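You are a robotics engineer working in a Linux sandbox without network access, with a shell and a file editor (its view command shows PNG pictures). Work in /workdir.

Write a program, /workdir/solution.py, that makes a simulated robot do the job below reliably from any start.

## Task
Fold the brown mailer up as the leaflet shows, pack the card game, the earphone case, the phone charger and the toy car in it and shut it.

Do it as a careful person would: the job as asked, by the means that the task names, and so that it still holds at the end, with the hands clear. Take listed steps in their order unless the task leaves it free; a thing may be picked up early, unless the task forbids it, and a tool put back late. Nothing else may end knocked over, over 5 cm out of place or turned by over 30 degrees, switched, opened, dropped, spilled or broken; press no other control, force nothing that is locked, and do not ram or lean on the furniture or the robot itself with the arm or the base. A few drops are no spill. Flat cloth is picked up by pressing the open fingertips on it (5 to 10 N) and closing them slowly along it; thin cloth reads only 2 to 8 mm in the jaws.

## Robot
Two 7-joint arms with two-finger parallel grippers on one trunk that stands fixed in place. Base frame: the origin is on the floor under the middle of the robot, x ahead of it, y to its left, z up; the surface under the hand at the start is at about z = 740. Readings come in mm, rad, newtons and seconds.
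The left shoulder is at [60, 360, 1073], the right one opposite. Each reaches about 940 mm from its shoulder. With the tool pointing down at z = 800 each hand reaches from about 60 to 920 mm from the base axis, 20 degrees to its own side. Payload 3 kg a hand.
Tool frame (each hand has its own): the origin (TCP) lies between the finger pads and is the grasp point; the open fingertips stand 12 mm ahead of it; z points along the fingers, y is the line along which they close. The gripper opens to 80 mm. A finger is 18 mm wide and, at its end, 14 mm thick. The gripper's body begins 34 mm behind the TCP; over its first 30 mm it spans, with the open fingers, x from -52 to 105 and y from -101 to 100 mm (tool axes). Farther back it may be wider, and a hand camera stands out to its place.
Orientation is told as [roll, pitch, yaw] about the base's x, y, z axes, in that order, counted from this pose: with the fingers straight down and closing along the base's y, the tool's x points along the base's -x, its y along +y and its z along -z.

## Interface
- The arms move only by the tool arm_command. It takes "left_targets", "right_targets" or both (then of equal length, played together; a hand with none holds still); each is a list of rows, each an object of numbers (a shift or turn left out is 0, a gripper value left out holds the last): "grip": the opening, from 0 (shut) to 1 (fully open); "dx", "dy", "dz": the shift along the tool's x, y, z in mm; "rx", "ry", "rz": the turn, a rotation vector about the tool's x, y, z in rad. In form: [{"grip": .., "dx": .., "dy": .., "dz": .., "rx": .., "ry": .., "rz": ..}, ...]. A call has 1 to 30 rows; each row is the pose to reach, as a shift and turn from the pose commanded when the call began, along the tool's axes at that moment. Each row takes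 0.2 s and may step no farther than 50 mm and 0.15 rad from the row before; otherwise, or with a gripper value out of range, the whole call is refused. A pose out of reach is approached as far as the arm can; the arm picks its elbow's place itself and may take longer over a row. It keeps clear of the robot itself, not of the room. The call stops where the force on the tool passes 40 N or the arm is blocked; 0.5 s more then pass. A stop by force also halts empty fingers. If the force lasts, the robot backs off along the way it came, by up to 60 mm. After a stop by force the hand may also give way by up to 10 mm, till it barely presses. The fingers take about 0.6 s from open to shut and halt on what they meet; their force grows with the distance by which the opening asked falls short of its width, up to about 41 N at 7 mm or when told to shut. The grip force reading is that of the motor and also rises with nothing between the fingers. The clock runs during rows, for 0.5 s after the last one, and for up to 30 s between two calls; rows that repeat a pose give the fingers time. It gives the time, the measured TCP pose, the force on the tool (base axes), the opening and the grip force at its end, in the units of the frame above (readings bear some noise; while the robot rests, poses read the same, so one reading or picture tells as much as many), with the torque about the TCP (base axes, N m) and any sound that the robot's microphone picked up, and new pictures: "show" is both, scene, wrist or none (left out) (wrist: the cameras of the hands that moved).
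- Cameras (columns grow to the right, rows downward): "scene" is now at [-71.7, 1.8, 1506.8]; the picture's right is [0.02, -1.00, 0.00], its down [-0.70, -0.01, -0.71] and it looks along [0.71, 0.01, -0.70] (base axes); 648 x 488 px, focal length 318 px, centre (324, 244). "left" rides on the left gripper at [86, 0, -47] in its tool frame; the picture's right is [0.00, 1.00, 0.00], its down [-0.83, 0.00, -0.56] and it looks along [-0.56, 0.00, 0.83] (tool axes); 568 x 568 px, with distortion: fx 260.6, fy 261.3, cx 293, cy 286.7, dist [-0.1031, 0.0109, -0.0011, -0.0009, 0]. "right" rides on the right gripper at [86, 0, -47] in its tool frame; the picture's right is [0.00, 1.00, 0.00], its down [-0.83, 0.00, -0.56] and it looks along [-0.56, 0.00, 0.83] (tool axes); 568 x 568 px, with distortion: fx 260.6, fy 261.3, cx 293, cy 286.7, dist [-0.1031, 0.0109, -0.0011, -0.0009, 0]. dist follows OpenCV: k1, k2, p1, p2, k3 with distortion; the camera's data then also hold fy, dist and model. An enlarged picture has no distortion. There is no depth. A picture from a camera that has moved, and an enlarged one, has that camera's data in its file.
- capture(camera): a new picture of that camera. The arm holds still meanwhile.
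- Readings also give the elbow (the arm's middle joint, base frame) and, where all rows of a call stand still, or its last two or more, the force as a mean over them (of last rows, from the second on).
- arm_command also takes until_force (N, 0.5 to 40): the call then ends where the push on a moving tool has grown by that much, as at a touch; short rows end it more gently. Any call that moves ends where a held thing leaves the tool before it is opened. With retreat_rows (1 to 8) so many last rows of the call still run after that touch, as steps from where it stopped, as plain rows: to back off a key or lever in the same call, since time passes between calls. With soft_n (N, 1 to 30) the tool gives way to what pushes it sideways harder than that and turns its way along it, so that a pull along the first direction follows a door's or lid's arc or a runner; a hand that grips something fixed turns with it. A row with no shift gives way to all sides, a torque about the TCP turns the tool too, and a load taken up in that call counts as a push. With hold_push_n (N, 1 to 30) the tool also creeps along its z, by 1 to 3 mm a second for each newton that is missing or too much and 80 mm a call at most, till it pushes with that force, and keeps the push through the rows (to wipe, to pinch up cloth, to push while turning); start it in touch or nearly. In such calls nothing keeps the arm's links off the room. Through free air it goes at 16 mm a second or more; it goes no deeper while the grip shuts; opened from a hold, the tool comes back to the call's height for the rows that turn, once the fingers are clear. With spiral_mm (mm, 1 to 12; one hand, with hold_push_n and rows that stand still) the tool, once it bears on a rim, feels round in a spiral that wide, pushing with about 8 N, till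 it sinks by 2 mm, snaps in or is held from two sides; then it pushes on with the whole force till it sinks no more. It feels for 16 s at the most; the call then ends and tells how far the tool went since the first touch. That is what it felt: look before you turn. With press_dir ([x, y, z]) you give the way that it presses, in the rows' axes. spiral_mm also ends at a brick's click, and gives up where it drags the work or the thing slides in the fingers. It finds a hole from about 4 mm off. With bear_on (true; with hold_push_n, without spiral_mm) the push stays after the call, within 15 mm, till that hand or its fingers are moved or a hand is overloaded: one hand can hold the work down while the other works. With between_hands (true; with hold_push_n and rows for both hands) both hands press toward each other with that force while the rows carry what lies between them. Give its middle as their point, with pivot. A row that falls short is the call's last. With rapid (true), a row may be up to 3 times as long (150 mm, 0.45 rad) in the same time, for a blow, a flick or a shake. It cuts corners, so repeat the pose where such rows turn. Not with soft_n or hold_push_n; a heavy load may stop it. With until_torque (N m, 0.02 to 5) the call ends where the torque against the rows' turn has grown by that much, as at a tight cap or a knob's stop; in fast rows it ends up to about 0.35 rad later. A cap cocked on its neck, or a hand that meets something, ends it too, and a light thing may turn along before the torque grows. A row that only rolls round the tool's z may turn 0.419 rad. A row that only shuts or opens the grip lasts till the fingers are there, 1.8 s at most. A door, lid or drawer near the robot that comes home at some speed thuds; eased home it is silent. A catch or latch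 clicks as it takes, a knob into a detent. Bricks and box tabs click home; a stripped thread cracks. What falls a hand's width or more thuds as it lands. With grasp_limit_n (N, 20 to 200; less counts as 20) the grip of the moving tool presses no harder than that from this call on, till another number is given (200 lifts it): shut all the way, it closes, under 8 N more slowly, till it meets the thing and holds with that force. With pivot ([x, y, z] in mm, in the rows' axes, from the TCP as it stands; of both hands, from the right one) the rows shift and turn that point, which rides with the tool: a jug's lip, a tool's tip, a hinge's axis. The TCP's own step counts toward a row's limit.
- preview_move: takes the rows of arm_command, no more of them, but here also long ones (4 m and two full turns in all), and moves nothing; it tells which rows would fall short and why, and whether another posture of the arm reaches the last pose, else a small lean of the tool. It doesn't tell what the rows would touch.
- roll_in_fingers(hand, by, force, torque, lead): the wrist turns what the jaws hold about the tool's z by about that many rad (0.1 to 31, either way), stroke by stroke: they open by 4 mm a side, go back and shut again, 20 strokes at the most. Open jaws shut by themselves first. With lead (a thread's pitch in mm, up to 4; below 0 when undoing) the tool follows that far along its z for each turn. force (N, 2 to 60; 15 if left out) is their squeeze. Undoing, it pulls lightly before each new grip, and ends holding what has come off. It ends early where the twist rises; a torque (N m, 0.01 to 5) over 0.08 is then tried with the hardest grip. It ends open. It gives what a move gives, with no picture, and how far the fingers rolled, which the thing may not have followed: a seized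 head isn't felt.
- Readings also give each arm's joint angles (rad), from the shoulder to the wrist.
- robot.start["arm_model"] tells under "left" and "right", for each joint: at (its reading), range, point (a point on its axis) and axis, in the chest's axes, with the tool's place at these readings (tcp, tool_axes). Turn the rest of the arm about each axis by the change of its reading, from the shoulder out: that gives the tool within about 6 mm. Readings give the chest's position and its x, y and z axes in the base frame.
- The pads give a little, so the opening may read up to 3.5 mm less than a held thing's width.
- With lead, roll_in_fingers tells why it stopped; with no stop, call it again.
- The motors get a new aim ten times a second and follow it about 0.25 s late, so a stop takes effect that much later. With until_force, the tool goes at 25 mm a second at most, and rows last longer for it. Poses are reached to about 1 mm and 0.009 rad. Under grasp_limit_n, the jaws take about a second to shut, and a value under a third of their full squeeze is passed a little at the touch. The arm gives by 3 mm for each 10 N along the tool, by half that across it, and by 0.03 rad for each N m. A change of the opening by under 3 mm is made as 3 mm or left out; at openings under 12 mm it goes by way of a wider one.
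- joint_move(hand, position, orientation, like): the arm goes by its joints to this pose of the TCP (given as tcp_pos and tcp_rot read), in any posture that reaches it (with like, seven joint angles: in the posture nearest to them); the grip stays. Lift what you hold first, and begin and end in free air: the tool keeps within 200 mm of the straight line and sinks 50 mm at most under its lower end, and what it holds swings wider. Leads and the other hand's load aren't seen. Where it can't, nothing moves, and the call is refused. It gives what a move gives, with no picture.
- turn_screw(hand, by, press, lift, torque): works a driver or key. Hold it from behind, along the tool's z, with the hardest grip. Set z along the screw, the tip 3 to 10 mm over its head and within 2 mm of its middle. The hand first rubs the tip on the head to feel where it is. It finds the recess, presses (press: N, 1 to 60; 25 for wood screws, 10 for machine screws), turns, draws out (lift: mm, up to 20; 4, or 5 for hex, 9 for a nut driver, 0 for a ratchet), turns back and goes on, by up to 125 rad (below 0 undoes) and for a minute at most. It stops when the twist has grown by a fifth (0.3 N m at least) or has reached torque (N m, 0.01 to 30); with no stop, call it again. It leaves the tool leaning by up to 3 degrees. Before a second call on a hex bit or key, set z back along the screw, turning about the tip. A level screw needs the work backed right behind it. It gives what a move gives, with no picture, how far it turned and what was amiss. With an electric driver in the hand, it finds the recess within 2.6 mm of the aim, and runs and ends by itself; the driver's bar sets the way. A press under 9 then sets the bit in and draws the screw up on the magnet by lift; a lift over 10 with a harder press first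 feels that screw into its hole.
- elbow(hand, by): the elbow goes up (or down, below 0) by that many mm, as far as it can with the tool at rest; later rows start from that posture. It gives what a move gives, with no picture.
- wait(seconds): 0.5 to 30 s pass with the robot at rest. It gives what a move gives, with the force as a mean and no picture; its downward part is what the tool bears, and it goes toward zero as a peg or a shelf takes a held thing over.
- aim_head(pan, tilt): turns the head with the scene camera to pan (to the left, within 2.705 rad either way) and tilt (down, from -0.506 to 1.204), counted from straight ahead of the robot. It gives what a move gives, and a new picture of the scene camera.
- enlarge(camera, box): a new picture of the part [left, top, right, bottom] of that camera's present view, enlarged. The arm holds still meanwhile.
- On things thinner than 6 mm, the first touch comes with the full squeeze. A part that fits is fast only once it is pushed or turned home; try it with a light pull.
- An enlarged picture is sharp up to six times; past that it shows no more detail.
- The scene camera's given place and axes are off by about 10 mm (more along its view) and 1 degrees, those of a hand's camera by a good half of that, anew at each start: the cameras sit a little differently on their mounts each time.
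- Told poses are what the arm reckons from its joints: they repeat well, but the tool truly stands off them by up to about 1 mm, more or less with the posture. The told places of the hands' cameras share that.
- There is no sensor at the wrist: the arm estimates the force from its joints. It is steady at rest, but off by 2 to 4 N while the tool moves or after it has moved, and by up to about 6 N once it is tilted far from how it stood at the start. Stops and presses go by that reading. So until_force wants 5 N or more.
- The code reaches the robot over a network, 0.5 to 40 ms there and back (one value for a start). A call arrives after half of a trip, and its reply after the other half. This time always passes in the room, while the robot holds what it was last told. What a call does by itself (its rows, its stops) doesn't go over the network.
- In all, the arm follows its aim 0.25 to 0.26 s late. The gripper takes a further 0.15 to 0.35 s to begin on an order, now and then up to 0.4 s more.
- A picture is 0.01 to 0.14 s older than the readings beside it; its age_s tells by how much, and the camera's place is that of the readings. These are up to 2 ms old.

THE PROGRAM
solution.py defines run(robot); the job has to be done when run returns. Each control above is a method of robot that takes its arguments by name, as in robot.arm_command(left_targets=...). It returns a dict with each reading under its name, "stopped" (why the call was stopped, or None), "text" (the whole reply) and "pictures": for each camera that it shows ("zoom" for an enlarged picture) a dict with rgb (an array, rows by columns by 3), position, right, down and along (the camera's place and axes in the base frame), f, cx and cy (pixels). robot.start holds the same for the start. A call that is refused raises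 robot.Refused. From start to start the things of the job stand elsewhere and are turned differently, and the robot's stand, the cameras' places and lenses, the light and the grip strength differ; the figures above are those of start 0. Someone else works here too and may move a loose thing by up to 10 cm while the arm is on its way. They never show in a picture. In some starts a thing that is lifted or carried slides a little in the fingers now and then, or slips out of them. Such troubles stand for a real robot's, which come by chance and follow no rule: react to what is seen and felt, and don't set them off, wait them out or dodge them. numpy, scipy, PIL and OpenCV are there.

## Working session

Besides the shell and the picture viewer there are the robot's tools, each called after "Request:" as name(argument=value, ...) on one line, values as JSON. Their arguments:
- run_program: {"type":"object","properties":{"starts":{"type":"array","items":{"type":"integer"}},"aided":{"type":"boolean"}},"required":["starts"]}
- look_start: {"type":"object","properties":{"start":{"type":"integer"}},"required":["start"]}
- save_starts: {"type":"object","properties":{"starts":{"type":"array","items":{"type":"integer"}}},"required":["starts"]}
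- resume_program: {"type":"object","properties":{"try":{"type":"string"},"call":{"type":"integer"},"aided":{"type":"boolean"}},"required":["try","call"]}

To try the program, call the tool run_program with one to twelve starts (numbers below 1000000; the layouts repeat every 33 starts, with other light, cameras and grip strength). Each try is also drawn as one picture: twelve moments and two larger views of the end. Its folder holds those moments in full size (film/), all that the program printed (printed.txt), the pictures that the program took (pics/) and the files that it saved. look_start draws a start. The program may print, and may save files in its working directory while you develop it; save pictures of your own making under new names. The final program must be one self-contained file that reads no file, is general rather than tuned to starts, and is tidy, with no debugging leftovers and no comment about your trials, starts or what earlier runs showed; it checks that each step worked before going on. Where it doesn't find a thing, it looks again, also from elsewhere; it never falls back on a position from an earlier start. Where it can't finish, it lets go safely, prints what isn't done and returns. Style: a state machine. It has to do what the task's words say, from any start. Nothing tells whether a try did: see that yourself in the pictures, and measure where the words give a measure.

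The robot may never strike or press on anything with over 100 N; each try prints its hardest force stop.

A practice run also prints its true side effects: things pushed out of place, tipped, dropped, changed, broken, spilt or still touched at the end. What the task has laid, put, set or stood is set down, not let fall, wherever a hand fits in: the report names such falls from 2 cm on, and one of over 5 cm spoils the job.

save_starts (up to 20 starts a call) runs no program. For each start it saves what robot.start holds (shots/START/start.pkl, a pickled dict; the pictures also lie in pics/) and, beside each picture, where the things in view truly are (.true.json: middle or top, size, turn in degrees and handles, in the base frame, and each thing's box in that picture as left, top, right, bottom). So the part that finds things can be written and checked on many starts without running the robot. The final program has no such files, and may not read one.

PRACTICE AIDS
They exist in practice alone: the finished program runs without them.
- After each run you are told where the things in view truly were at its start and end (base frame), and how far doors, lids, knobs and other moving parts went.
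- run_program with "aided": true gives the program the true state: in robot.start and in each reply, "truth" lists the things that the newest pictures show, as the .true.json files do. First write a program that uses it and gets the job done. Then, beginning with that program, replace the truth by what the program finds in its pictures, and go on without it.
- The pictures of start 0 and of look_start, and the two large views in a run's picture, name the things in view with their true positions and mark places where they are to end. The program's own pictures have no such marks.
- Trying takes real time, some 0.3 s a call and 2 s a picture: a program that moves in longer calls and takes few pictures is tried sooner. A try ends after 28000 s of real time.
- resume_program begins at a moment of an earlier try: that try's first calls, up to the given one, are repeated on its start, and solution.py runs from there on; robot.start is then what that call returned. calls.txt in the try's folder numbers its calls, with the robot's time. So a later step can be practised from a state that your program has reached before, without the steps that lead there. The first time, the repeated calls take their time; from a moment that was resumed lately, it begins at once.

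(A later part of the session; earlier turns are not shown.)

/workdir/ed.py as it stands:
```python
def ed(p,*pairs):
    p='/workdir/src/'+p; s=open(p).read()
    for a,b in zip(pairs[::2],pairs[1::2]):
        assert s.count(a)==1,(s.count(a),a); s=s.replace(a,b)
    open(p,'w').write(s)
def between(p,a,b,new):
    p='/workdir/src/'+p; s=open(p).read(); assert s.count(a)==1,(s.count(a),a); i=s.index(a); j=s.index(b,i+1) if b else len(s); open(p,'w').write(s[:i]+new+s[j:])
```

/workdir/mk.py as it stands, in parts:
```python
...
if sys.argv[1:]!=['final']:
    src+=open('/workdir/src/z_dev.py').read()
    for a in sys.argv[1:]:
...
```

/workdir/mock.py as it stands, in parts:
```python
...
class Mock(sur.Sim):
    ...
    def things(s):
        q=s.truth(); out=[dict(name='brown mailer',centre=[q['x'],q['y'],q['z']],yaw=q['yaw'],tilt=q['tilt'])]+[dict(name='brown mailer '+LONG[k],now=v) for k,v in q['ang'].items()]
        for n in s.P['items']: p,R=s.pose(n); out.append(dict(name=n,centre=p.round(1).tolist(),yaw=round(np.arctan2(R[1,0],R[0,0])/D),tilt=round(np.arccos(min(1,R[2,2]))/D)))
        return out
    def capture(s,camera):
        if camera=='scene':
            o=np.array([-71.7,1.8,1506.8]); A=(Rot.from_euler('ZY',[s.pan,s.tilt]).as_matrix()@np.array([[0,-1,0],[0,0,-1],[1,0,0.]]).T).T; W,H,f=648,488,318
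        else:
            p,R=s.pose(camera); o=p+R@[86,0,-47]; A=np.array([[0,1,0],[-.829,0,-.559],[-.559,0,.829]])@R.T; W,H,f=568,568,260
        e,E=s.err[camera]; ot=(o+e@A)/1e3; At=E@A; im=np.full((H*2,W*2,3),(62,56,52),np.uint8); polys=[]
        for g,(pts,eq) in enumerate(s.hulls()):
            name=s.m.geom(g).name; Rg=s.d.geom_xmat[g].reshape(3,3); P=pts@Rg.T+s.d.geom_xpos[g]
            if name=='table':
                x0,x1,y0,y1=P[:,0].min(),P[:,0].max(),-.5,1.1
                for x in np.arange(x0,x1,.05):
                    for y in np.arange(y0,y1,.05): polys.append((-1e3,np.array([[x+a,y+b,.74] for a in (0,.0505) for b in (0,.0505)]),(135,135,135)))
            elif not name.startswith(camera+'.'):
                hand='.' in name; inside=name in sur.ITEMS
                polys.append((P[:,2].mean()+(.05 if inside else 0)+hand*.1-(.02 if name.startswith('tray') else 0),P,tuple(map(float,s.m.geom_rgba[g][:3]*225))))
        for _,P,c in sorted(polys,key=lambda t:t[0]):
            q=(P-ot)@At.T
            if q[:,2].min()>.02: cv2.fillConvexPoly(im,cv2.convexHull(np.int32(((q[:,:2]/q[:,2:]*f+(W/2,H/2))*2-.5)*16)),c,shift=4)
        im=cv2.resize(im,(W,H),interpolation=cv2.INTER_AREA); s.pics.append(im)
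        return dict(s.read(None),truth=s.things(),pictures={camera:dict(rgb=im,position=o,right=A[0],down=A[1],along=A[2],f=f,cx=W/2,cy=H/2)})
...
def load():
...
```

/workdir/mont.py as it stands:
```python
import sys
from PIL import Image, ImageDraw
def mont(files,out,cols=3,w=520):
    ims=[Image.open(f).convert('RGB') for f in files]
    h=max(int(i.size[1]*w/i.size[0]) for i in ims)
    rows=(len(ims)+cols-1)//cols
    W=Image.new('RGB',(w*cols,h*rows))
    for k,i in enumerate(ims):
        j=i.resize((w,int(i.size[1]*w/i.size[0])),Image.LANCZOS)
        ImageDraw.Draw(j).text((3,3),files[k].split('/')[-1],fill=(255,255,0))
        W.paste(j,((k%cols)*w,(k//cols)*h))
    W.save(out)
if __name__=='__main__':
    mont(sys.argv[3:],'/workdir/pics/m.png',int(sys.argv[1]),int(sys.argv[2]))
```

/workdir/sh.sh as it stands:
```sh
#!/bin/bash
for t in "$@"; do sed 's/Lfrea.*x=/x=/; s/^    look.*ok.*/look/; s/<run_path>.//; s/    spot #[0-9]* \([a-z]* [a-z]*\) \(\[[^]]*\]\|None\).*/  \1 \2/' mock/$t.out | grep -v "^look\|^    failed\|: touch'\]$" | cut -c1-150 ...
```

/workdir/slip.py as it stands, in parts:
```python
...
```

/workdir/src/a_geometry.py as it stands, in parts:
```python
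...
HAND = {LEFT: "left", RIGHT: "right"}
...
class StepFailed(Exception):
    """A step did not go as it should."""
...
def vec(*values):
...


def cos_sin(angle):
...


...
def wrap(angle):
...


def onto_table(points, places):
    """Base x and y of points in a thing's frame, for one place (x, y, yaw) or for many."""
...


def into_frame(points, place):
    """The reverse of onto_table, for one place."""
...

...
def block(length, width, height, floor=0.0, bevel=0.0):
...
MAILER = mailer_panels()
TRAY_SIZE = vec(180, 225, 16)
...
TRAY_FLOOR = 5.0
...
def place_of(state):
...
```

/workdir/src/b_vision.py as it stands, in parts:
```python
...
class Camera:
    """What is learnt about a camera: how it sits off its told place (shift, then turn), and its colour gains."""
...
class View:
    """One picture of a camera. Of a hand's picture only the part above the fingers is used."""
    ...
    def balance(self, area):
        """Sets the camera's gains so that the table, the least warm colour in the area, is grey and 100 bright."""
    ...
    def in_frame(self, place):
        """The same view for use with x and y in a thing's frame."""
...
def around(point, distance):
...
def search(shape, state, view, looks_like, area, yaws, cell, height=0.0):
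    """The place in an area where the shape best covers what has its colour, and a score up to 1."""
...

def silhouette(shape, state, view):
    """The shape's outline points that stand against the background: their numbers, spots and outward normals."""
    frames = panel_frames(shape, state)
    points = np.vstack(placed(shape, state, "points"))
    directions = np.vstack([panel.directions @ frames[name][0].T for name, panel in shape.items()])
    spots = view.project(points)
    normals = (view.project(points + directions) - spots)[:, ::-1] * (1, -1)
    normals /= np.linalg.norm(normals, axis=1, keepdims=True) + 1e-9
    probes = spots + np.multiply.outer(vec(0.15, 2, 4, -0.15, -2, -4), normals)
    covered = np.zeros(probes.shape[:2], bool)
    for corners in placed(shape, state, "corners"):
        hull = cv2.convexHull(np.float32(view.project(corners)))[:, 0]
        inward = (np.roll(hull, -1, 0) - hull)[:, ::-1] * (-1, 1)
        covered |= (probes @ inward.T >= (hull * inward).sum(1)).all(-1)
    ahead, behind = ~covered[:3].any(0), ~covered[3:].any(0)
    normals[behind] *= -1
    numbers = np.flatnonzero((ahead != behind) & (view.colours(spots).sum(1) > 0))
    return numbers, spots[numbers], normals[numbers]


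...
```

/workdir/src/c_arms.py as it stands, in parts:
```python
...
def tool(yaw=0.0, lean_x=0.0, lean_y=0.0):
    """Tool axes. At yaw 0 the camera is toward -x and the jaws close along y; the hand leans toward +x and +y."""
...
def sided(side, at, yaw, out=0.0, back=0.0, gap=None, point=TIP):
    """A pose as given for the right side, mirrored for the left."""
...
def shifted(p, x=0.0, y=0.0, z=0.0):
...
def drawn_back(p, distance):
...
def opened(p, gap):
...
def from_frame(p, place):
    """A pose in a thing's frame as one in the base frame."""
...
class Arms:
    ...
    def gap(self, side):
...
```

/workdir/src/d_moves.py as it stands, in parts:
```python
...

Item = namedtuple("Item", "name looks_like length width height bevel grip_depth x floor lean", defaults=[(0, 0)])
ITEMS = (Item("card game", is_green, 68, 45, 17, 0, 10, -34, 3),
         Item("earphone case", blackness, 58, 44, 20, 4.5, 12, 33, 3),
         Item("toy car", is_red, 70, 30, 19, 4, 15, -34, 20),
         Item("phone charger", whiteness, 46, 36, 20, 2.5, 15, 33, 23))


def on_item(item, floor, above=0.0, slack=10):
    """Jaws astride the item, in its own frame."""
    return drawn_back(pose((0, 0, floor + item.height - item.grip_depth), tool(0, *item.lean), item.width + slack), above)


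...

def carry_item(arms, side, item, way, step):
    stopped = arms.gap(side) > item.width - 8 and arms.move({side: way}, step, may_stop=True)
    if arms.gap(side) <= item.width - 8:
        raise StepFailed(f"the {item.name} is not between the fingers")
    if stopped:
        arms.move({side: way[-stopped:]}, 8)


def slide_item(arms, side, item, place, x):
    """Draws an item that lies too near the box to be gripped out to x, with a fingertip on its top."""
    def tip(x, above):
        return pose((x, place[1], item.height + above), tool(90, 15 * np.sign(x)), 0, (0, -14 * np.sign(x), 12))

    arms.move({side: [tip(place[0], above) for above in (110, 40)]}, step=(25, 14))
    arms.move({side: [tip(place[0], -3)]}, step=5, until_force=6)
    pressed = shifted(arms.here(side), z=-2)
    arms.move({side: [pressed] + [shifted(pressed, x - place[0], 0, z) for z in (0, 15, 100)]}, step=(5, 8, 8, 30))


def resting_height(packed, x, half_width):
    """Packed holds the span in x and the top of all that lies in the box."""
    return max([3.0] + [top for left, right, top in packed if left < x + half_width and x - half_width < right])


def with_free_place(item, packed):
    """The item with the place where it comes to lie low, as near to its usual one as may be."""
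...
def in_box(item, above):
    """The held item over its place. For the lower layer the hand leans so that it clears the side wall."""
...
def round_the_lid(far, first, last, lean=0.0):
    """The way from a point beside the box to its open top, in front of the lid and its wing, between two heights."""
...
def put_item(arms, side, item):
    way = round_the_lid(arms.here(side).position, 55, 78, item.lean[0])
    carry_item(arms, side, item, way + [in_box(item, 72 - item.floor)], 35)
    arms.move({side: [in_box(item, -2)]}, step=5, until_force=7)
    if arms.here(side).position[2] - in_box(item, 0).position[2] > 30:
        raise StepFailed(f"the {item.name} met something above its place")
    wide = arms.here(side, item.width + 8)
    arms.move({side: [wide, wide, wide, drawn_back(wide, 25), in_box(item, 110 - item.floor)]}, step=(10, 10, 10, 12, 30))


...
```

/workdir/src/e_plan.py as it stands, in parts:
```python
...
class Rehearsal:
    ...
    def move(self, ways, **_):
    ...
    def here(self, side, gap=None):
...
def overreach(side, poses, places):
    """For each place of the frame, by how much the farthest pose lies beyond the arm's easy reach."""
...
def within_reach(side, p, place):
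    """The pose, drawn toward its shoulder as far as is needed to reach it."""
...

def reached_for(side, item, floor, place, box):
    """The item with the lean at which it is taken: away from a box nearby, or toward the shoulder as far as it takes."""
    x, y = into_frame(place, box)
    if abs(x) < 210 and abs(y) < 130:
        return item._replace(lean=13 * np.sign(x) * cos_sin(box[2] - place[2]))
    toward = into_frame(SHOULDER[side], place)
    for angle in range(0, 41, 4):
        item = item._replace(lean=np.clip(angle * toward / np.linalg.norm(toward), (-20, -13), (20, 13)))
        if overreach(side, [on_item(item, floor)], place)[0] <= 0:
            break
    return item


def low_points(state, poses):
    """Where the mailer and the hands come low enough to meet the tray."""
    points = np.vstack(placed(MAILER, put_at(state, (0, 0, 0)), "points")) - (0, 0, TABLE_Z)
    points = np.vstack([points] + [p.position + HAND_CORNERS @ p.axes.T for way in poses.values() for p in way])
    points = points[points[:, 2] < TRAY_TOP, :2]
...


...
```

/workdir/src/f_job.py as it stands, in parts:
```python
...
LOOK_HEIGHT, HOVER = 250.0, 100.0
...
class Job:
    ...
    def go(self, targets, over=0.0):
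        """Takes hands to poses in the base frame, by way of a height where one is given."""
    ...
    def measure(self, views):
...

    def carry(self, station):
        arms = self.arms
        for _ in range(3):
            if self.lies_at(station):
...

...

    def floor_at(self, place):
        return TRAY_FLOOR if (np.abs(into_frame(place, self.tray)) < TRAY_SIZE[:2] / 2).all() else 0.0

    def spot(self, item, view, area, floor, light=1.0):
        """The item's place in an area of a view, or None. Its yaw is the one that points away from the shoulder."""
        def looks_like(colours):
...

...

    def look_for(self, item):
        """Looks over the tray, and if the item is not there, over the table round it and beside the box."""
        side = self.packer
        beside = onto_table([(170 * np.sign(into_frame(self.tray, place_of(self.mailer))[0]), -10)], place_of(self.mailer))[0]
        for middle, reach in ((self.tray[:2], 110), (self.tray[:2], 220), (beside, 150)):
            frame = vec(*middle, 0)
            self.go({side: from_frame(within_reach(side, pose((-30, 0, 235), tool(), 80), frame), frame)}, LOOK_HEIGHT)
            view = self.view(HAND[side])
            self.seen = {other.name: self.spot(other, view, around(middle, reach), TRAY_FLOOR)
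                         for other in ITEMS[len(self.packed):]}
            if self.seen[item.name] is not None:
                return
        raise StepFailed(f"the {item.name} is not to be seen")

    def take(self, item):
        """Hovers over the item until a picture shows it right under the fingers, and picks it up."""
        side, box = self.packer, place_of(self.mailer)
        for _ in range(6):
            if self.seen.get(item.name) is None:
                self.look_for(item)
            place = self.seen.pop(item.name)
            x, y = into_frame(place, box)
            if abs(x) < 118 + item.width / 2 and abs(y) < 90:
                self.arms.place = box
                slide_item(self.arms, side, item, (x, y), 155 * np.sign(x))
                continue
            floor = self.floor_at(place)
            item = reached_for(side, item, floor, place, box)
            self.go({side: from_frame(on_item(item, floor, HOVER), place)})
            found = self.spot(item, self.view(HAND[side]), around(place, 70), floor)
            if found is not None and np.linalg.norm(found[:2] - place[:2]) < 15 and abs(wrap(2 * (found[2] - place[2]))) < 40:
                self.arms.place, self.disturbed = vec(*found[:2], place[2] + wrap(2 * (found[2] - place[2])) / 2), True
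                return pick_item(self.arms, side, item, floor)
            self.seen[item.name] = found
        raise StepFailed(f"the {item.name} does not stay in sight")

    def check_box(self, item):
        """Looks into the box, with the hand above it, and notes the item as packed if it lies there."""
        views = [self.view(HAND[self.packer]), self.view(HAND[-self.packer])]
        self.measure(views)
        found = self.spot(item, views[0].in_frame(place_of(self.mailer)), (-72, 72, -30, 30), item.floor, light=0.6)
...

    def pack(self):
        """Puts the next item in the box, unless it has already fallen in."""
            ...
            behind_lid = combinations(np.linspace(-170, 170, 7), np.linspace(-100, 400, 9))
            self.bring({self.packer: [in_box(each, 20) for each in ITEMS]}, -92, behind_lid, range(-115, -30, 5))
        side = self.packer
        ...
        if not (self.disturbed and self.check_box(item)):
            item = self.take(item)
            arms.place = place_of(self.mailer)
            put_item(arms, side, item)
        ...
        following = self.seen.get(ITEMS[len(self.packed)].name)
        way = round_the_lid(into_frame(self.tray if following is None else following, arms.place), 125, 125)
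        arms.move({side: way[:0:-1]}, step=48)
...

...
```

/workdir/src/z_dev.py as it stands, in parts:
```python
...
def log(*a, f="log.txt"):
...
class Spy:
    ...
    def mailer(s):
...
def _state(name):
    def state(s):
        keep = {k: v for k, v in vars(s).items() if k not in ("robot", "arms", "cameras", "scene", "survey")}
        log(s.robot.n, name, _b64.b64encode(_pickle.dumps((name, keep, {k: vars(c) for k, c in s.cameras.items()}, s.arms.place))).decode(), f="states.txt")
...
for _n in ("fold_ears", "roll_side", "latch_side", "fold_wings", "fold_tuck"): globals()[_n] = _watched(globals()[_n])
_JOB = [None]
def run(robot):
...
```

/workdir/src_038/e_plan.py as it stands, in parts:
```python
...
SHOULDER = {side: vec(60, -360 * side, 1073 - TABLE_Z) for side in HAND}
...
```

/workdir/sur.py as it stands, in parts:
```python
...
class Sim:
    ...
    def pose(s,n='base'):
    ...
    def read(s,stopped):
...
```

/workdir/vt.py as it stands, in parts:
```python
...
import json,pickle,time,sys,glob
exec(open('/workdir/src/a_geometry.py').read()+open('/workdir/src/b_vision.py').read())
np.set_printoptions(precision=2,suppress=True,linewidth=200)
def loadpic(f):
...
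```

```bash
cd /workdir && python - <<'E'
from ed import *
ed('d_moves.py','''Item = namedtuple("Item", "name looks_like length width height bevel grip_depth x floor lean", defaults=[(0, 0)])
ITEMS = (Item("card game", is_green, 68, 45, 17, 0, 10, -34, 3),
         Item("earphone case", blackness, 58, 44, 20, 4.5, 12, 33, 3),
         Item("toy car", is_red, 70, 30, 19, 4, 15, -34, 20),
         Item("phone charger", whiteness, 46, 36, 20, 2.5, 15, 33, 23))
''','''# An item's x is where it belongs in the box. Its place and floor tell where it lies, or is to lie, and
# its lean how the hand stands over it.
Item = namedtuple("Item", "name looks_like length width height bevel grip_depth x place floor lean", defaults=[None, 0, (0, 0)])
ITEMS = (Item("card game", is_green, 68, 45, 17, 0, 10, -34),
         Item("earphone case", blackness, 58, 44, 20, 4.5, 12, 33),
         Item("toy car", is_red, 70, 30, 19, 4, 15, -34),
         Item("phone charger", whiteness, 46, 36, 20, 2.5, 15, 33))
''')
between('d_moves.py','def on_item','def carry_item','''def on_item(item, above=0.0, slack=10):
    """Jaws astride the item, in its own frame."""
    at = (0, 0, item.floor + item.height - item.grip_depth)
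    return drawn_back(pose(at, tool(0, *item.lean), item.width + slack), above)


def pick_item(arms, side, item):
    grip = on_item(item)
    for slack in (10, 34):
        arms.move({side: [on_item(item, 45, slack)] * 2}, step=14)
        arms.move({side: [opened(grip, None)]}, step=8, until_force=9)
        short = arms.here(side).position[2] - grip.position[2]
        if short < item.grip_depth - 2:
            break
    else:
        raise StepFailed(f"a finger came down on the {item.name} or its neighbour")
    if short > 2:
        arms.move({side: [arms.here(side, item.width + 2)] * 2})
        arms.move({side: [opened(grip, None)]}, step=8, until_force=9)
    arms.move({side: [arms.here(side, 0)]}, grasp_limit_n=25)
    carry_item(arms, side, item, [shifted(arms.here(side), z=z) for z in (15, 35)], (8, 20))


''')
ed('d_moves.py','''    stopped = arms.gap(side) > item.width - 8 and arms.move({side: way}, step, may_stop=True)
    if arms.gap(side) <= item.width - 8:''','''    stopped = arms.gap(side) > 12 and arms.move({side: way}, step, may_stop=True)
    if arms.gap(side) <= 12:''',
'''    way = round_the_lid(arms.here(side).position, 55, 78, item.lean[0])
''','''    start = arms.here(side).position
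    way = round_the_lid(start, start[2] + 10, 70 + item.height - item.grip_depth, item.lean[0])
''','''    wide = arms.here(side, item.width + 8)''','''    wide = arms.here(side, arms.gap(side) + 9)''')
between('e_plan.py','def reached_for','def low_points','''def reached_for(side, item, box):
    """The item with the lean at which it is taken: away from a box nearby, or toward the shoulder as far as it takes."""
    x, y = into_frame(item.place, box)
    if abs(x) < 210 and abs(y) < 130:
        return item._replace(lean=13 * np.sign(x) * cos_sin(box[2] - item.place[2]))
    toward = into_frame(SHOULDER[side], item.place)
    for angle in range(0, 41, 4):
        item = item._replace(lean=np.clip(angle * toward / np.linalg.norm(toward), (-20, -13), (20, 13)))
        if overreach(side, [on_item(item)], item.place)[0] <= 0:
            break
    return item


''')
ed('b_vision.py','''def silhouette(''','''def spot(item, view, area, light=1.0):
    """The item as it lies in an area of a view, flat or on its side, or None."""
    def match(item, area, yaws, cell):
        shape = block(item.length, item.width, item.height, item.floor, item.bevel)
        return search(shape, {}, view, lambda colours: item.looks_like(colours / light), area, yaws, cell, item.floor + item.height)

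    flat = item._replace(width=max(item.width, item.height), height=min(item.width, item.height))
    place, score = match(flat, area, range(0, 180, 10), 2.5)
    item = flat
    if score < 0.55:
        upright = flat._replace(width=flat.height, height=flat.width)
        other_place, other_score = match(upright, area, range(0, 180, 10), 2.5)
        if other_score > score + 0.12:
            item, place, score = upright, other_place, other_score - 0.08
    if score > 0.42:
        return item._replace(place=match(item, around(place, 6), place[2] + np.arange(-12, 13, 2), 0.8)[0])
    return None


def silhouette(''')
between('f_job.py','    def floor_at','    def pack(self)','''    def look_for(self, item):
        """Looks over the tray, and if the item is not there, over the table round it and beside the box."""
        side, box = self.packer, place_of(self.mailer)
        beside = onto_table([(170 * np.sign(into_frame(self.tray, box)[0]), -10)], box)[0]
        for middle, reach in ((self.tray[:2], 110), (beside, 150), (self.tray[:2], 220)):
            frame = vec(*middle, 0)
            self.go({side: from_frame(within_reach(side, pose((-30, 0, 235), tool(), 80), frame), frame)}, LOOK_HEIGHT)
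            view = self.view(HAND[side])
            self.seen = {other.name: spot(other, view, around(middle, reach)) for other in ITEMS[len(self.packed):]}
            if self.seen[item.name]:
                return
        raise StepFailed(f"the {item.name} is not to be seen")

    def take(self, item):
        """Hovers over the item until a picture shows it right under the fingers, picks it up and returns it as held."""
        arms, side, box = self.arms, self.packer, place_of(self.mailer)
        for _ in range(6):
            if not self.seen.get(item.name):
                self.look_for(item)
            item = self.seen.pop(item.name)
            x, y = into_frame(item.place, box)
            if abs(x) < 118 + item.width / 2 and abs(y) < 90:
                arms.place = box
                slide_item(arms, side, item, (x, y), 155 * np.sign(x))
                continue
            place = item.place + (0, 0, 180 * (into_frame(SHOULDER[side], item.place)[0] > 0))
            in_tray = (np.abs(into_frame(place, self.tray)) < TRAY_SIZE[:2] / 2).all()
            item = reached_for(side, item._replace(place=place, floor=TRAY_FLOOR * in_tray), box)
            self.go({side: from_frame(on_item(item, HOVER), place)})
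            found = spot(item, self.view(HAND[side]), around(place, 70))
            twist = found and wrap(2 * (found.place[2] - place[2])) / 2
            if found and np.linalg.norm(found.place[:2] - place[:2]) < 15 and abs(twist) < 20:
                arms.place, self.disturbed = vec(*found.place[:2], place[2] + twist), True
                pick_item(arms, side, found)
                return found
            self.seen[item.name] = found
        raise StepFailed(f"the {item.name} does not stay in sight")

    def check_box(self, item):
        """Looks into the box, with the hand above it, and notes the item as packed if it lies there."""
        views = [self.view(HAND[self.packer]), self.view(HAND[-self.packer])]
        self.measure(views)
        found = spot(item, views[0].in_frame(place_of(self.mailer)), (-74, 74, -30, 30), light=0.6)
        if found:
            x, half = found.place[0], np.abs(cos_sin(found.place[2])) @ (found.length, found.width) / 2
            self.packed.append((x - half, x + half, resting_height(self.packed, x, half - 3) + found.height))
            self.disturbed = False
        return bool(found)

''')
ed('f_job.py','''            item = self.take(item)
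''','''            item = with_free_place(self.take(item), self.packed)
''','[in_box(each, 20) for each in ITEMS]','[in_box(with_free_place(each, []), 20) for each in ITEMS]',
'into_frame(self.tray if following is None else following, arms.place)','into_frame(following.place if following else self.tray, arms.place)')
between('z_dev.py','    def spot(s','    def carry(s','')
ed('z_dev.py','_JOB = [None]','''_JOB = [None]; _spot = spot
def spot(item, view, area, light=1.0):
    s = _JOB[0]; f = _spot(item, view, area, light); p = f and f.place; t = s.robot.things.get(item.name)
    if t and light < 1: t = dict(t, centre=into_frame(vec(*t["centre"]), place_of(s.mailer)).round().tolist() + t["centre"][2:], yaw=round(t["yaw"] - s.mailer["yaw"]))
    tp = t and vec(*t["centre"][:2], t["yaw"] + 90 * (item.name == "card game"))
    log("    spot #%d" % s.robot.n, item.name, p, *["SIDE"] * bool(f and f.height > f.width), t and (t["centre"], t["yaw"], t.get("tilt")), *(["ERR", into_frame(p, tp), "%.0f" % (wrap(2 * (p[2] - tp[2])) / 2)] if t and f else []))
    return f''')
E
./sh.sh a | grep -v "None$\|^Trouble" | tail -32; (python slip.py 6 a "dict(g=100,e=70,c=140,p=92)" > mock/a.out 2>&1 &); python slip.py 16 b "dict(g=115,c=85,p=250)" > mock/b.out 2>&1; sleep 30; ./sh.sh a b | grep -v "None$\|^Trouble" | grep "FAIL\|TXT\|PACK\|SHUT\|^[a-zA-Z]\|touch\|File\|Error"
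```

```text
  toy car [562.4 183.6 -10. ]
  phone charger [ 649.5 -259.9   38. ]
  phone charger [ 649.5 -259.9   38. ]
  toy car [562.4 182.  -10. ]
    FAILED StepFailed: the toy car does not stay in sight
PACK 2 #302 t619
  phone charger [ 649.5 -259.9   38. ]
  phone charger [ 649.5 -259.9   38. ]
  toy car [562.  180.8 -12. ]
  phone charger [ 649.5 -259.9   38. ]
  phone charger [ 649.5 -259.9   38. ]
  toy car [561.9 180.  -12. ]
  phone charger [ 649.5 -259.9   38. ]
  phone charger [ 649.5 -259.9   38. ]
  toy car [561.1 179.1 -14. ]
  phone charger [ 649.5 -259.9   38. ]
  phone charger [ 649.5 -259.9   38. ]
  toy car [563.5 177.5 -14. ]
  phone charger [ 649.5 -259.9   40. ]
  phone charger [ 649.5 -259.9   40. ]
  toy car [561.1 177.5 -16. ]
  phone charger [ 649.5 -259.9   38. ]
  phone charger [ 649.5 -259.9   38. ]
  toy car [561.1 175.8 -16. ]
    FAILED StepFailed: the toy car does not stay in sight

card game [38. -3. 10.] 0
earphone case [-8.  0. 11.] 0
phone charger [511. 193.  14.] 0
toy car [112.  -2.   8.] 0
IK ['r t336 [557, 289, 1013] -1.0', 'r t336 [560, 348, 990] -1.0', 'r t337 [560, 348, 866] -1.0', 'r t338 [560, 348, 949] -1.0', 'r t338 [579, 256, 99

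Traceback (most recent call last):
  File "<string>", line 1574, in run
  File "<string>", line 1114, in run
  File "<string>", line 1548, in state
_pickle.PicklingError: Can't pickle <class '__main__.Item'>: attribute lookup Item on __main__ failed
PACK  #0 t200
      TXT 10 ['stopped in row 21: the held thing left the tool']
    FAILED StepFailed: the card game is not between the fingers
Traceback (most recent call last):
  File "<string>", line 1574, in run
  File "<string>", line 1114, in run
  File "<string>", line 1548, in state
_pickle.PicklingError: Can't pickle <class '__main__.Item'>: attribute lookup Item on __main__ failed
card game [135.  -6.   7.] 180
earphone case [377. 117.  14.] 0
phone charger [442.  45.  14.] 0
toy car [504. 100.  13.] 0
IK []
Traceback (most recent call last):
  File "<string>", line 1574, in run
  File "<string>", line 1114, in run
  File "<string>", line 1548, in state
_pickle.PicklingError: Can't pickle <class '__main__.Item'>: attribute lookup Item on __main__ failed
PACK  #0 t214
      TXT 22 ['stopped in row 21: the held thing left the tool']
    FAILED StepFailed: the card game is not between the fingers
Traceback (most recent call last):
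  File "<string>", line 1574, in run
  File "<string>", line 1114, in run
  File "<string>", line 1548, in state
_pickle.PicklingError: Can't pickle <class '__main__.Item'>: attribute lookup Item on __main__ failed
card game [118.  -7.   7.] 0
earphone case [301.  34.  14.] 0
phone charger [392.  64.  14.] 0
toy car [366. 143.  13.] 0
IK []
```

```bash
cd /workdir && python - <<'E'
from ed import *
between('d_moves.py','def slide_item','def resting_height','''def slide_item(arms, side, item, x, y):
    """Takes an item that lies close beside the box by its ends and slides it away."""
    out = np.sign(x)
    grip = sided(out, (abs(x) + 3, y, item.height - 8), 180, 33, 0, 80)
    arms.move({side: [shifted(drawn_back(grip, 100), z=140), drawn_back(grip, 100), drawn_back(grip, 45)]}, step=(45, 40, 14))
    arms.move({side: [grip]}, step=8, until_force=9)
    arms.move({side: [arms.here(side, 0)]}, grasp_limit_n=25)
    away = shifted(arms.here(side), 155 * out - x, 0, 1)
    arms.move({side: [away] + [opened(away, 80)] * 4 + [drawn_back(away, 100)]}, step=[10] * 5 + [25])


''')
ed('f_job.py','slide_item(arms, side, item, (x, y), 155 * np.sign(x))','slide_item(arms, side, item, x, y)')
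ed('z_dev.py','"scene", "survey")','"scene", "survey", "seen")')
E
(python slip.py 6 a "dict(g=100,e=70,c=125,p=92)" > mock/a.out 2>&1 &); python slip.py 16 b "dict(g=115,c=85,p=250)" > mock/b.out 2>&1; sleep 30; ./sh.sh a b | grep -v "None$\|^Trouble" | grep "FAIL\|TXT\|PACK\|SHUT\|^[a-zA-Z]\|touch\|File\|Error"
```

```text
halted
PACK  #0 t200
      TXT 10 ['stopped in row 21: the held thing left the tool']
    FAILED StepFailed: the card game is not between the fingers
PACK  #19 t225
PACK 1 #49 t274
      TXT 59 ['stopped in row 19: the held thing left the tool']
    FAILED StepFailed: the earphone case is not between the fingers
PACK 1 #67 t297
PACK 2 #73 t305
      TXT 81 ['stopped in row 22: the held thing left the tool']
    FAILED StepFailed: the toy car is not between the fingers
PACK 2 #89 t326
PACK 3 #95 t334
      TXT 103 ['stopped in row 18: the held thing left the tool']
SHUT 4 #115 t358
card game [-33.   2.  10.] 180
earphone case [46.  0. 11.] 0
phone charger [34.  2. 31.] 0
toy car [114.  -6.   8.] 0
IK []
halted
PACK  #0 t214
      TXT 22 ['stopped in row 21: the held thing left the tool']
    FAILED StepFailed: the card game is not between the fingers
PACK  #30 t257
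PACK 1 #36 t266
PACK 2 #50 t288
      TXT 58 ['stopped in row 22: the held thing left the tool']
    FAILED StepFailed: the toy car is not between the fingers
PACK 2 #66 t310
PACK 3 #72 t320
      TXT 80 ['stopped in row 17: the held thing left the tool']
    FAILED StepFailed: the phone charger is not between the fingers
PACK 3 #88 t341
      TXT 101 ['stopped in row 2: the force passed its limit']
      TXT 102 ['stopped in row 3: the force passed its limit']
      TXT 103 ['stopped in row 5: the force passed its limit']
      TXT 104 ['stopped in row 7: the force passed its limit']
    FAILED StepFailed: a hand keeps being stopped in row 7: the force passed its limit
PACK 3 #113 t372
SHUT 4 #138 t402
card game [120.  -6.   7.] 0
earphone case [32. -1. 11.] 0
phone charger [-2.  0. 19.] 90
toy car [32. -5. 31.] 0
IK []
```

```bash
cd /workdir && python - <<'E'
s=open('mock.py').read()
s=s.replace("inside=name in sur.ITEMS","inside=name in sur.ITEMS and (abs((s.pose(name)[0]-s.pose()[0])@s.pose()[1])[:2]<(85,56)).all()")
s=s.replace("(.05 if inside else 0)","(.02 if inside else 0)")
open('mock.py','w').write(s)
E
./sh.sh b | grep -A14 "PACK 3 #88"; awk '$1>=96 && $1<=104' mock/16b/moves.txt | cut -c1-60; (python slip.py 6 a "dict(g=100,e=70,c=125,p=92)" > mock/a.out 2>&1 &); python slip.py 16 b "dict(g=115,c=85,p=250)" > mock/b.out 2>&1; sleep 30; ./sh.sh a b | grep -v "None$\|^Trouble" | grep "FAIL\|TXT\|PACK\|SHUT\|^[a-zA-Z]\|touch\|File\|Error"
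```

```text
PACK 3 #88 t341
  phone charger None
  phone charger [536.5 100.4 174. ]
  phone charger [547.5  94.3 178. ]
      TXT 101 ['stopped in row 2: the force passed its limit']
      TXT 102 ['stopped in row 3: the force passed its limit']
      TXT 103 ['stopped in row 5: the force passed its limit']
      TXT 104 ['stopped in row 7: the force passed its limit']
    FAILED StepFailed: a hand keeps being stopped in row 7: the force passed its limit
PACK 3 #113 t372
  phone charger None
  phone charger [530.8  93.8  20. ]
  phone charger [532.8  90.1  12. ]
  phone charger [ -3.5  11.9 104. ]
SHUT 4 #138 t402
96 352.8 l [536.5 100.3 857.1] F[0. 0. 0.] g46 q[ 0.   0.3  
98 354.5 l [547.5  94.2 802.1] F[0. 0. 0.] g46 q[ 0.   0.3  
99 356.6 l [547.5  94.3 757.2] F[0. 0. 0.] g46 q[ 0.   0.3  
100 357.5 l [546.2  90.2 757.2] F[ -4. -12.   1.] g34 q[ 0. 
101 358.4 l [544.6  88.5 757.8] F[-3. -4.  0.] g29 q[ 0.   0
102 359.4 l [545.5  88.5 758.9] F[-3. -1.  0.] g30 q[ 0.   0
103 360.8 l [545.1  88.5 759. ] F[-2. -0. -1.] g30 q[ 0.   0
104 362.6 l [545.   88.4 759.1] F[-3.  0. -1.] g30 q[ 0.   0
d(None),truth=s.things(),pictures={camera:dict(rgb=im,position=o,right=A[0],down=A[1],along=A[2],f=f,cx=W/2,cy=H/2)})
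  File "/workdir/mock.py", line 36, in things
ValueError: cannot convert float NaN to integer
PACK  #0 t200
      TXT 10 ['stopped in row 21: the held thing left the tool']
    FAILED StepFailed: the card game is not between the fingers
PACK  #19 t225
Traceback (most recent call last):
  File "<string>", line 1574, in run
  File "<string>", line 1114, in run
  File "<string>", line 1551, in state
  File "<string>", line 1463, in pack
  File "<string>", line 1419, in take
  File "<string>", line 1408, in look_for
  File "<string>", line 1169, in view
  File "<string>", line 1510, in call
  File "/workdir/mock.py", line 57, in capture
  File "/workdir/mock.py", line 36, in things
ValueError: cannot convert float NaN to integer
Traceback (most recent call last):
  File "/workdir/slip.py", line 7, in <module>
ValueError: cannot convert float NaN to integer
Not done: packing the four things, shutting the lid
PACK  #0 t214
      TXT 22 ['stopped in row 21: the held thing left the tool']
    FAILED StepFailed: the card game is not between the fingers
PACK  #30 t257
      touch left.cam>tray3:8 left.cam>earphone case:5
PACK 1 #60 t305
PACK 2 #74 t327
      TXT 84 ['stopped in row 22: the held thing left the tool']
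    FAILED StepFailed: the toy car is not between the fingers
PACK 2 #92 t351
PACK 3 #98 t361
      TXT 106 ['stopped in row 18: the held thing left the tool']
    FAILED StepFailed: the phone charger is not between the fingers
PACK 3 #114 t382
      TXT 132 ['stopped in row 1: the force passed its limit']
      TXT 133 ['stopped in row 3: the force passed its limit']
      TXT 135 ['stopped in row 1: the force passed its limit']
      TXT 137 ['stopped in row 2: the force passed its limit']
      TXT 138 ['stopped in row 3: the force passed its limit']
      TXT 139 ['stopped in row 6: the force passed its limit']
    FAILED StepFailed: the phone charger met something above its place
    FAILED StepFailed: the mailer is not to be seen
    FAILED StepFailed: the mailer is not to be seen
    FAILED StepFailed: the mailer is not to be seen
card game [-16.  -3.  10.] 0
earphone case [36.  1. 11.] 0
phone charger [105. -19.  17.] 90
toy car [71. -3. 16.] 90
IK []
```

```bash
cd /workdir && python - <<'E'
from ed import *
ed('d_moves.py','item.height - 8), 180, 33, 0, 80)','item.height - 7), 180, 25, 0, 80)')
s=open('mock.py').read().replace("min(1,R[2,2])","np.clip(R[2,2],-1,1)"); open('mock.py','w').write(s)
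E
python - <<'E'
from vt import *
LAY=pickle.load(open('lay.pkl','rb'))
fs=[(i,f'shots/{i}/pics/000_scene.png') for i in range(20)]+[(7,f) for f in sorted(glob.glob('runs/038_start7/pics/*scene.png'))[:4]]
for i,f in fs:
    v=View(Camera('scene'),loadpic(f)); v.balance((560,900,-250,600))
    p,sc=search(MAILER,{},v,is_brown,(400,900,-200,600),range(0,360,6),5); e=p-LAY[i]['m']; e[2]=wrap(e[2]); print(i,f[-13:-10],e.round(),round(sc,2),end=' | ')
E
ls runs/038_start7/pics | grep png | head -14 | tr '\n' ' '
```

```text
0 000 [44. 27.  4.] 0.72 | 1 000 [24.  0. -2.] 0.93 | 2 000 [-24.   8.  -2.] 0.92 | 3 000 [-3. 14.  3.] 0.85 | 4 000 [-1. -6.  0.] 0.89 | 5 000 [-1.  9.  0.] 0.93 | 6 000 [-7. 10.  1.] 0.8 | 7 000 [ 3. 11.  2.] 0.52 | 8 000 [9. 2. 4.] 0.69 | 9 000 [35.  0.  1.] 0.82 | 10 000 [  7. -13.   1.] 0.85 | 11 000 [-10.   7.  -1.] 0.84 | 12 000 [-12. -16.   2.] 0.74 | 13 000 [ 6.  2. -3.] 0.89 | 14 000 [ -4. -11.  -2.] 0.73 | 15 000 [21. -3.  3.] 0.8 | 16 000 [13. 10.  3.] 0.88 | 17 000 [11.  3.  2.] 0.84 | 18 000 [-59. -24.  -2.] 0.81 | 19 000 [-24.  -9.  -3.] 0.71 | 7 000 [ 3. 11.  2.] 0.52 | 7 001 [ -77.  111. -118.] 0.52 | 7 009 [ 3. 11.  2.] 0.71 | 7 013 [ 3. 11.  2.] 0.75 | 000_left.png 000_right.png 000_scene.png 001_scene.png 003_left.png 004_right.png 007_left.png 008_right.png 009_scene.png 010_zoom.png 013_scene.png 015_left.png 016_right.png 019_left.png 
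```

```bash
cd /workdir && P=runs/038_start7/pics; python mont.py 3 500 $P/001_scene.png $P/009_scene.png shots/0/pics/000_scene.png
```

```text
(no output)
```

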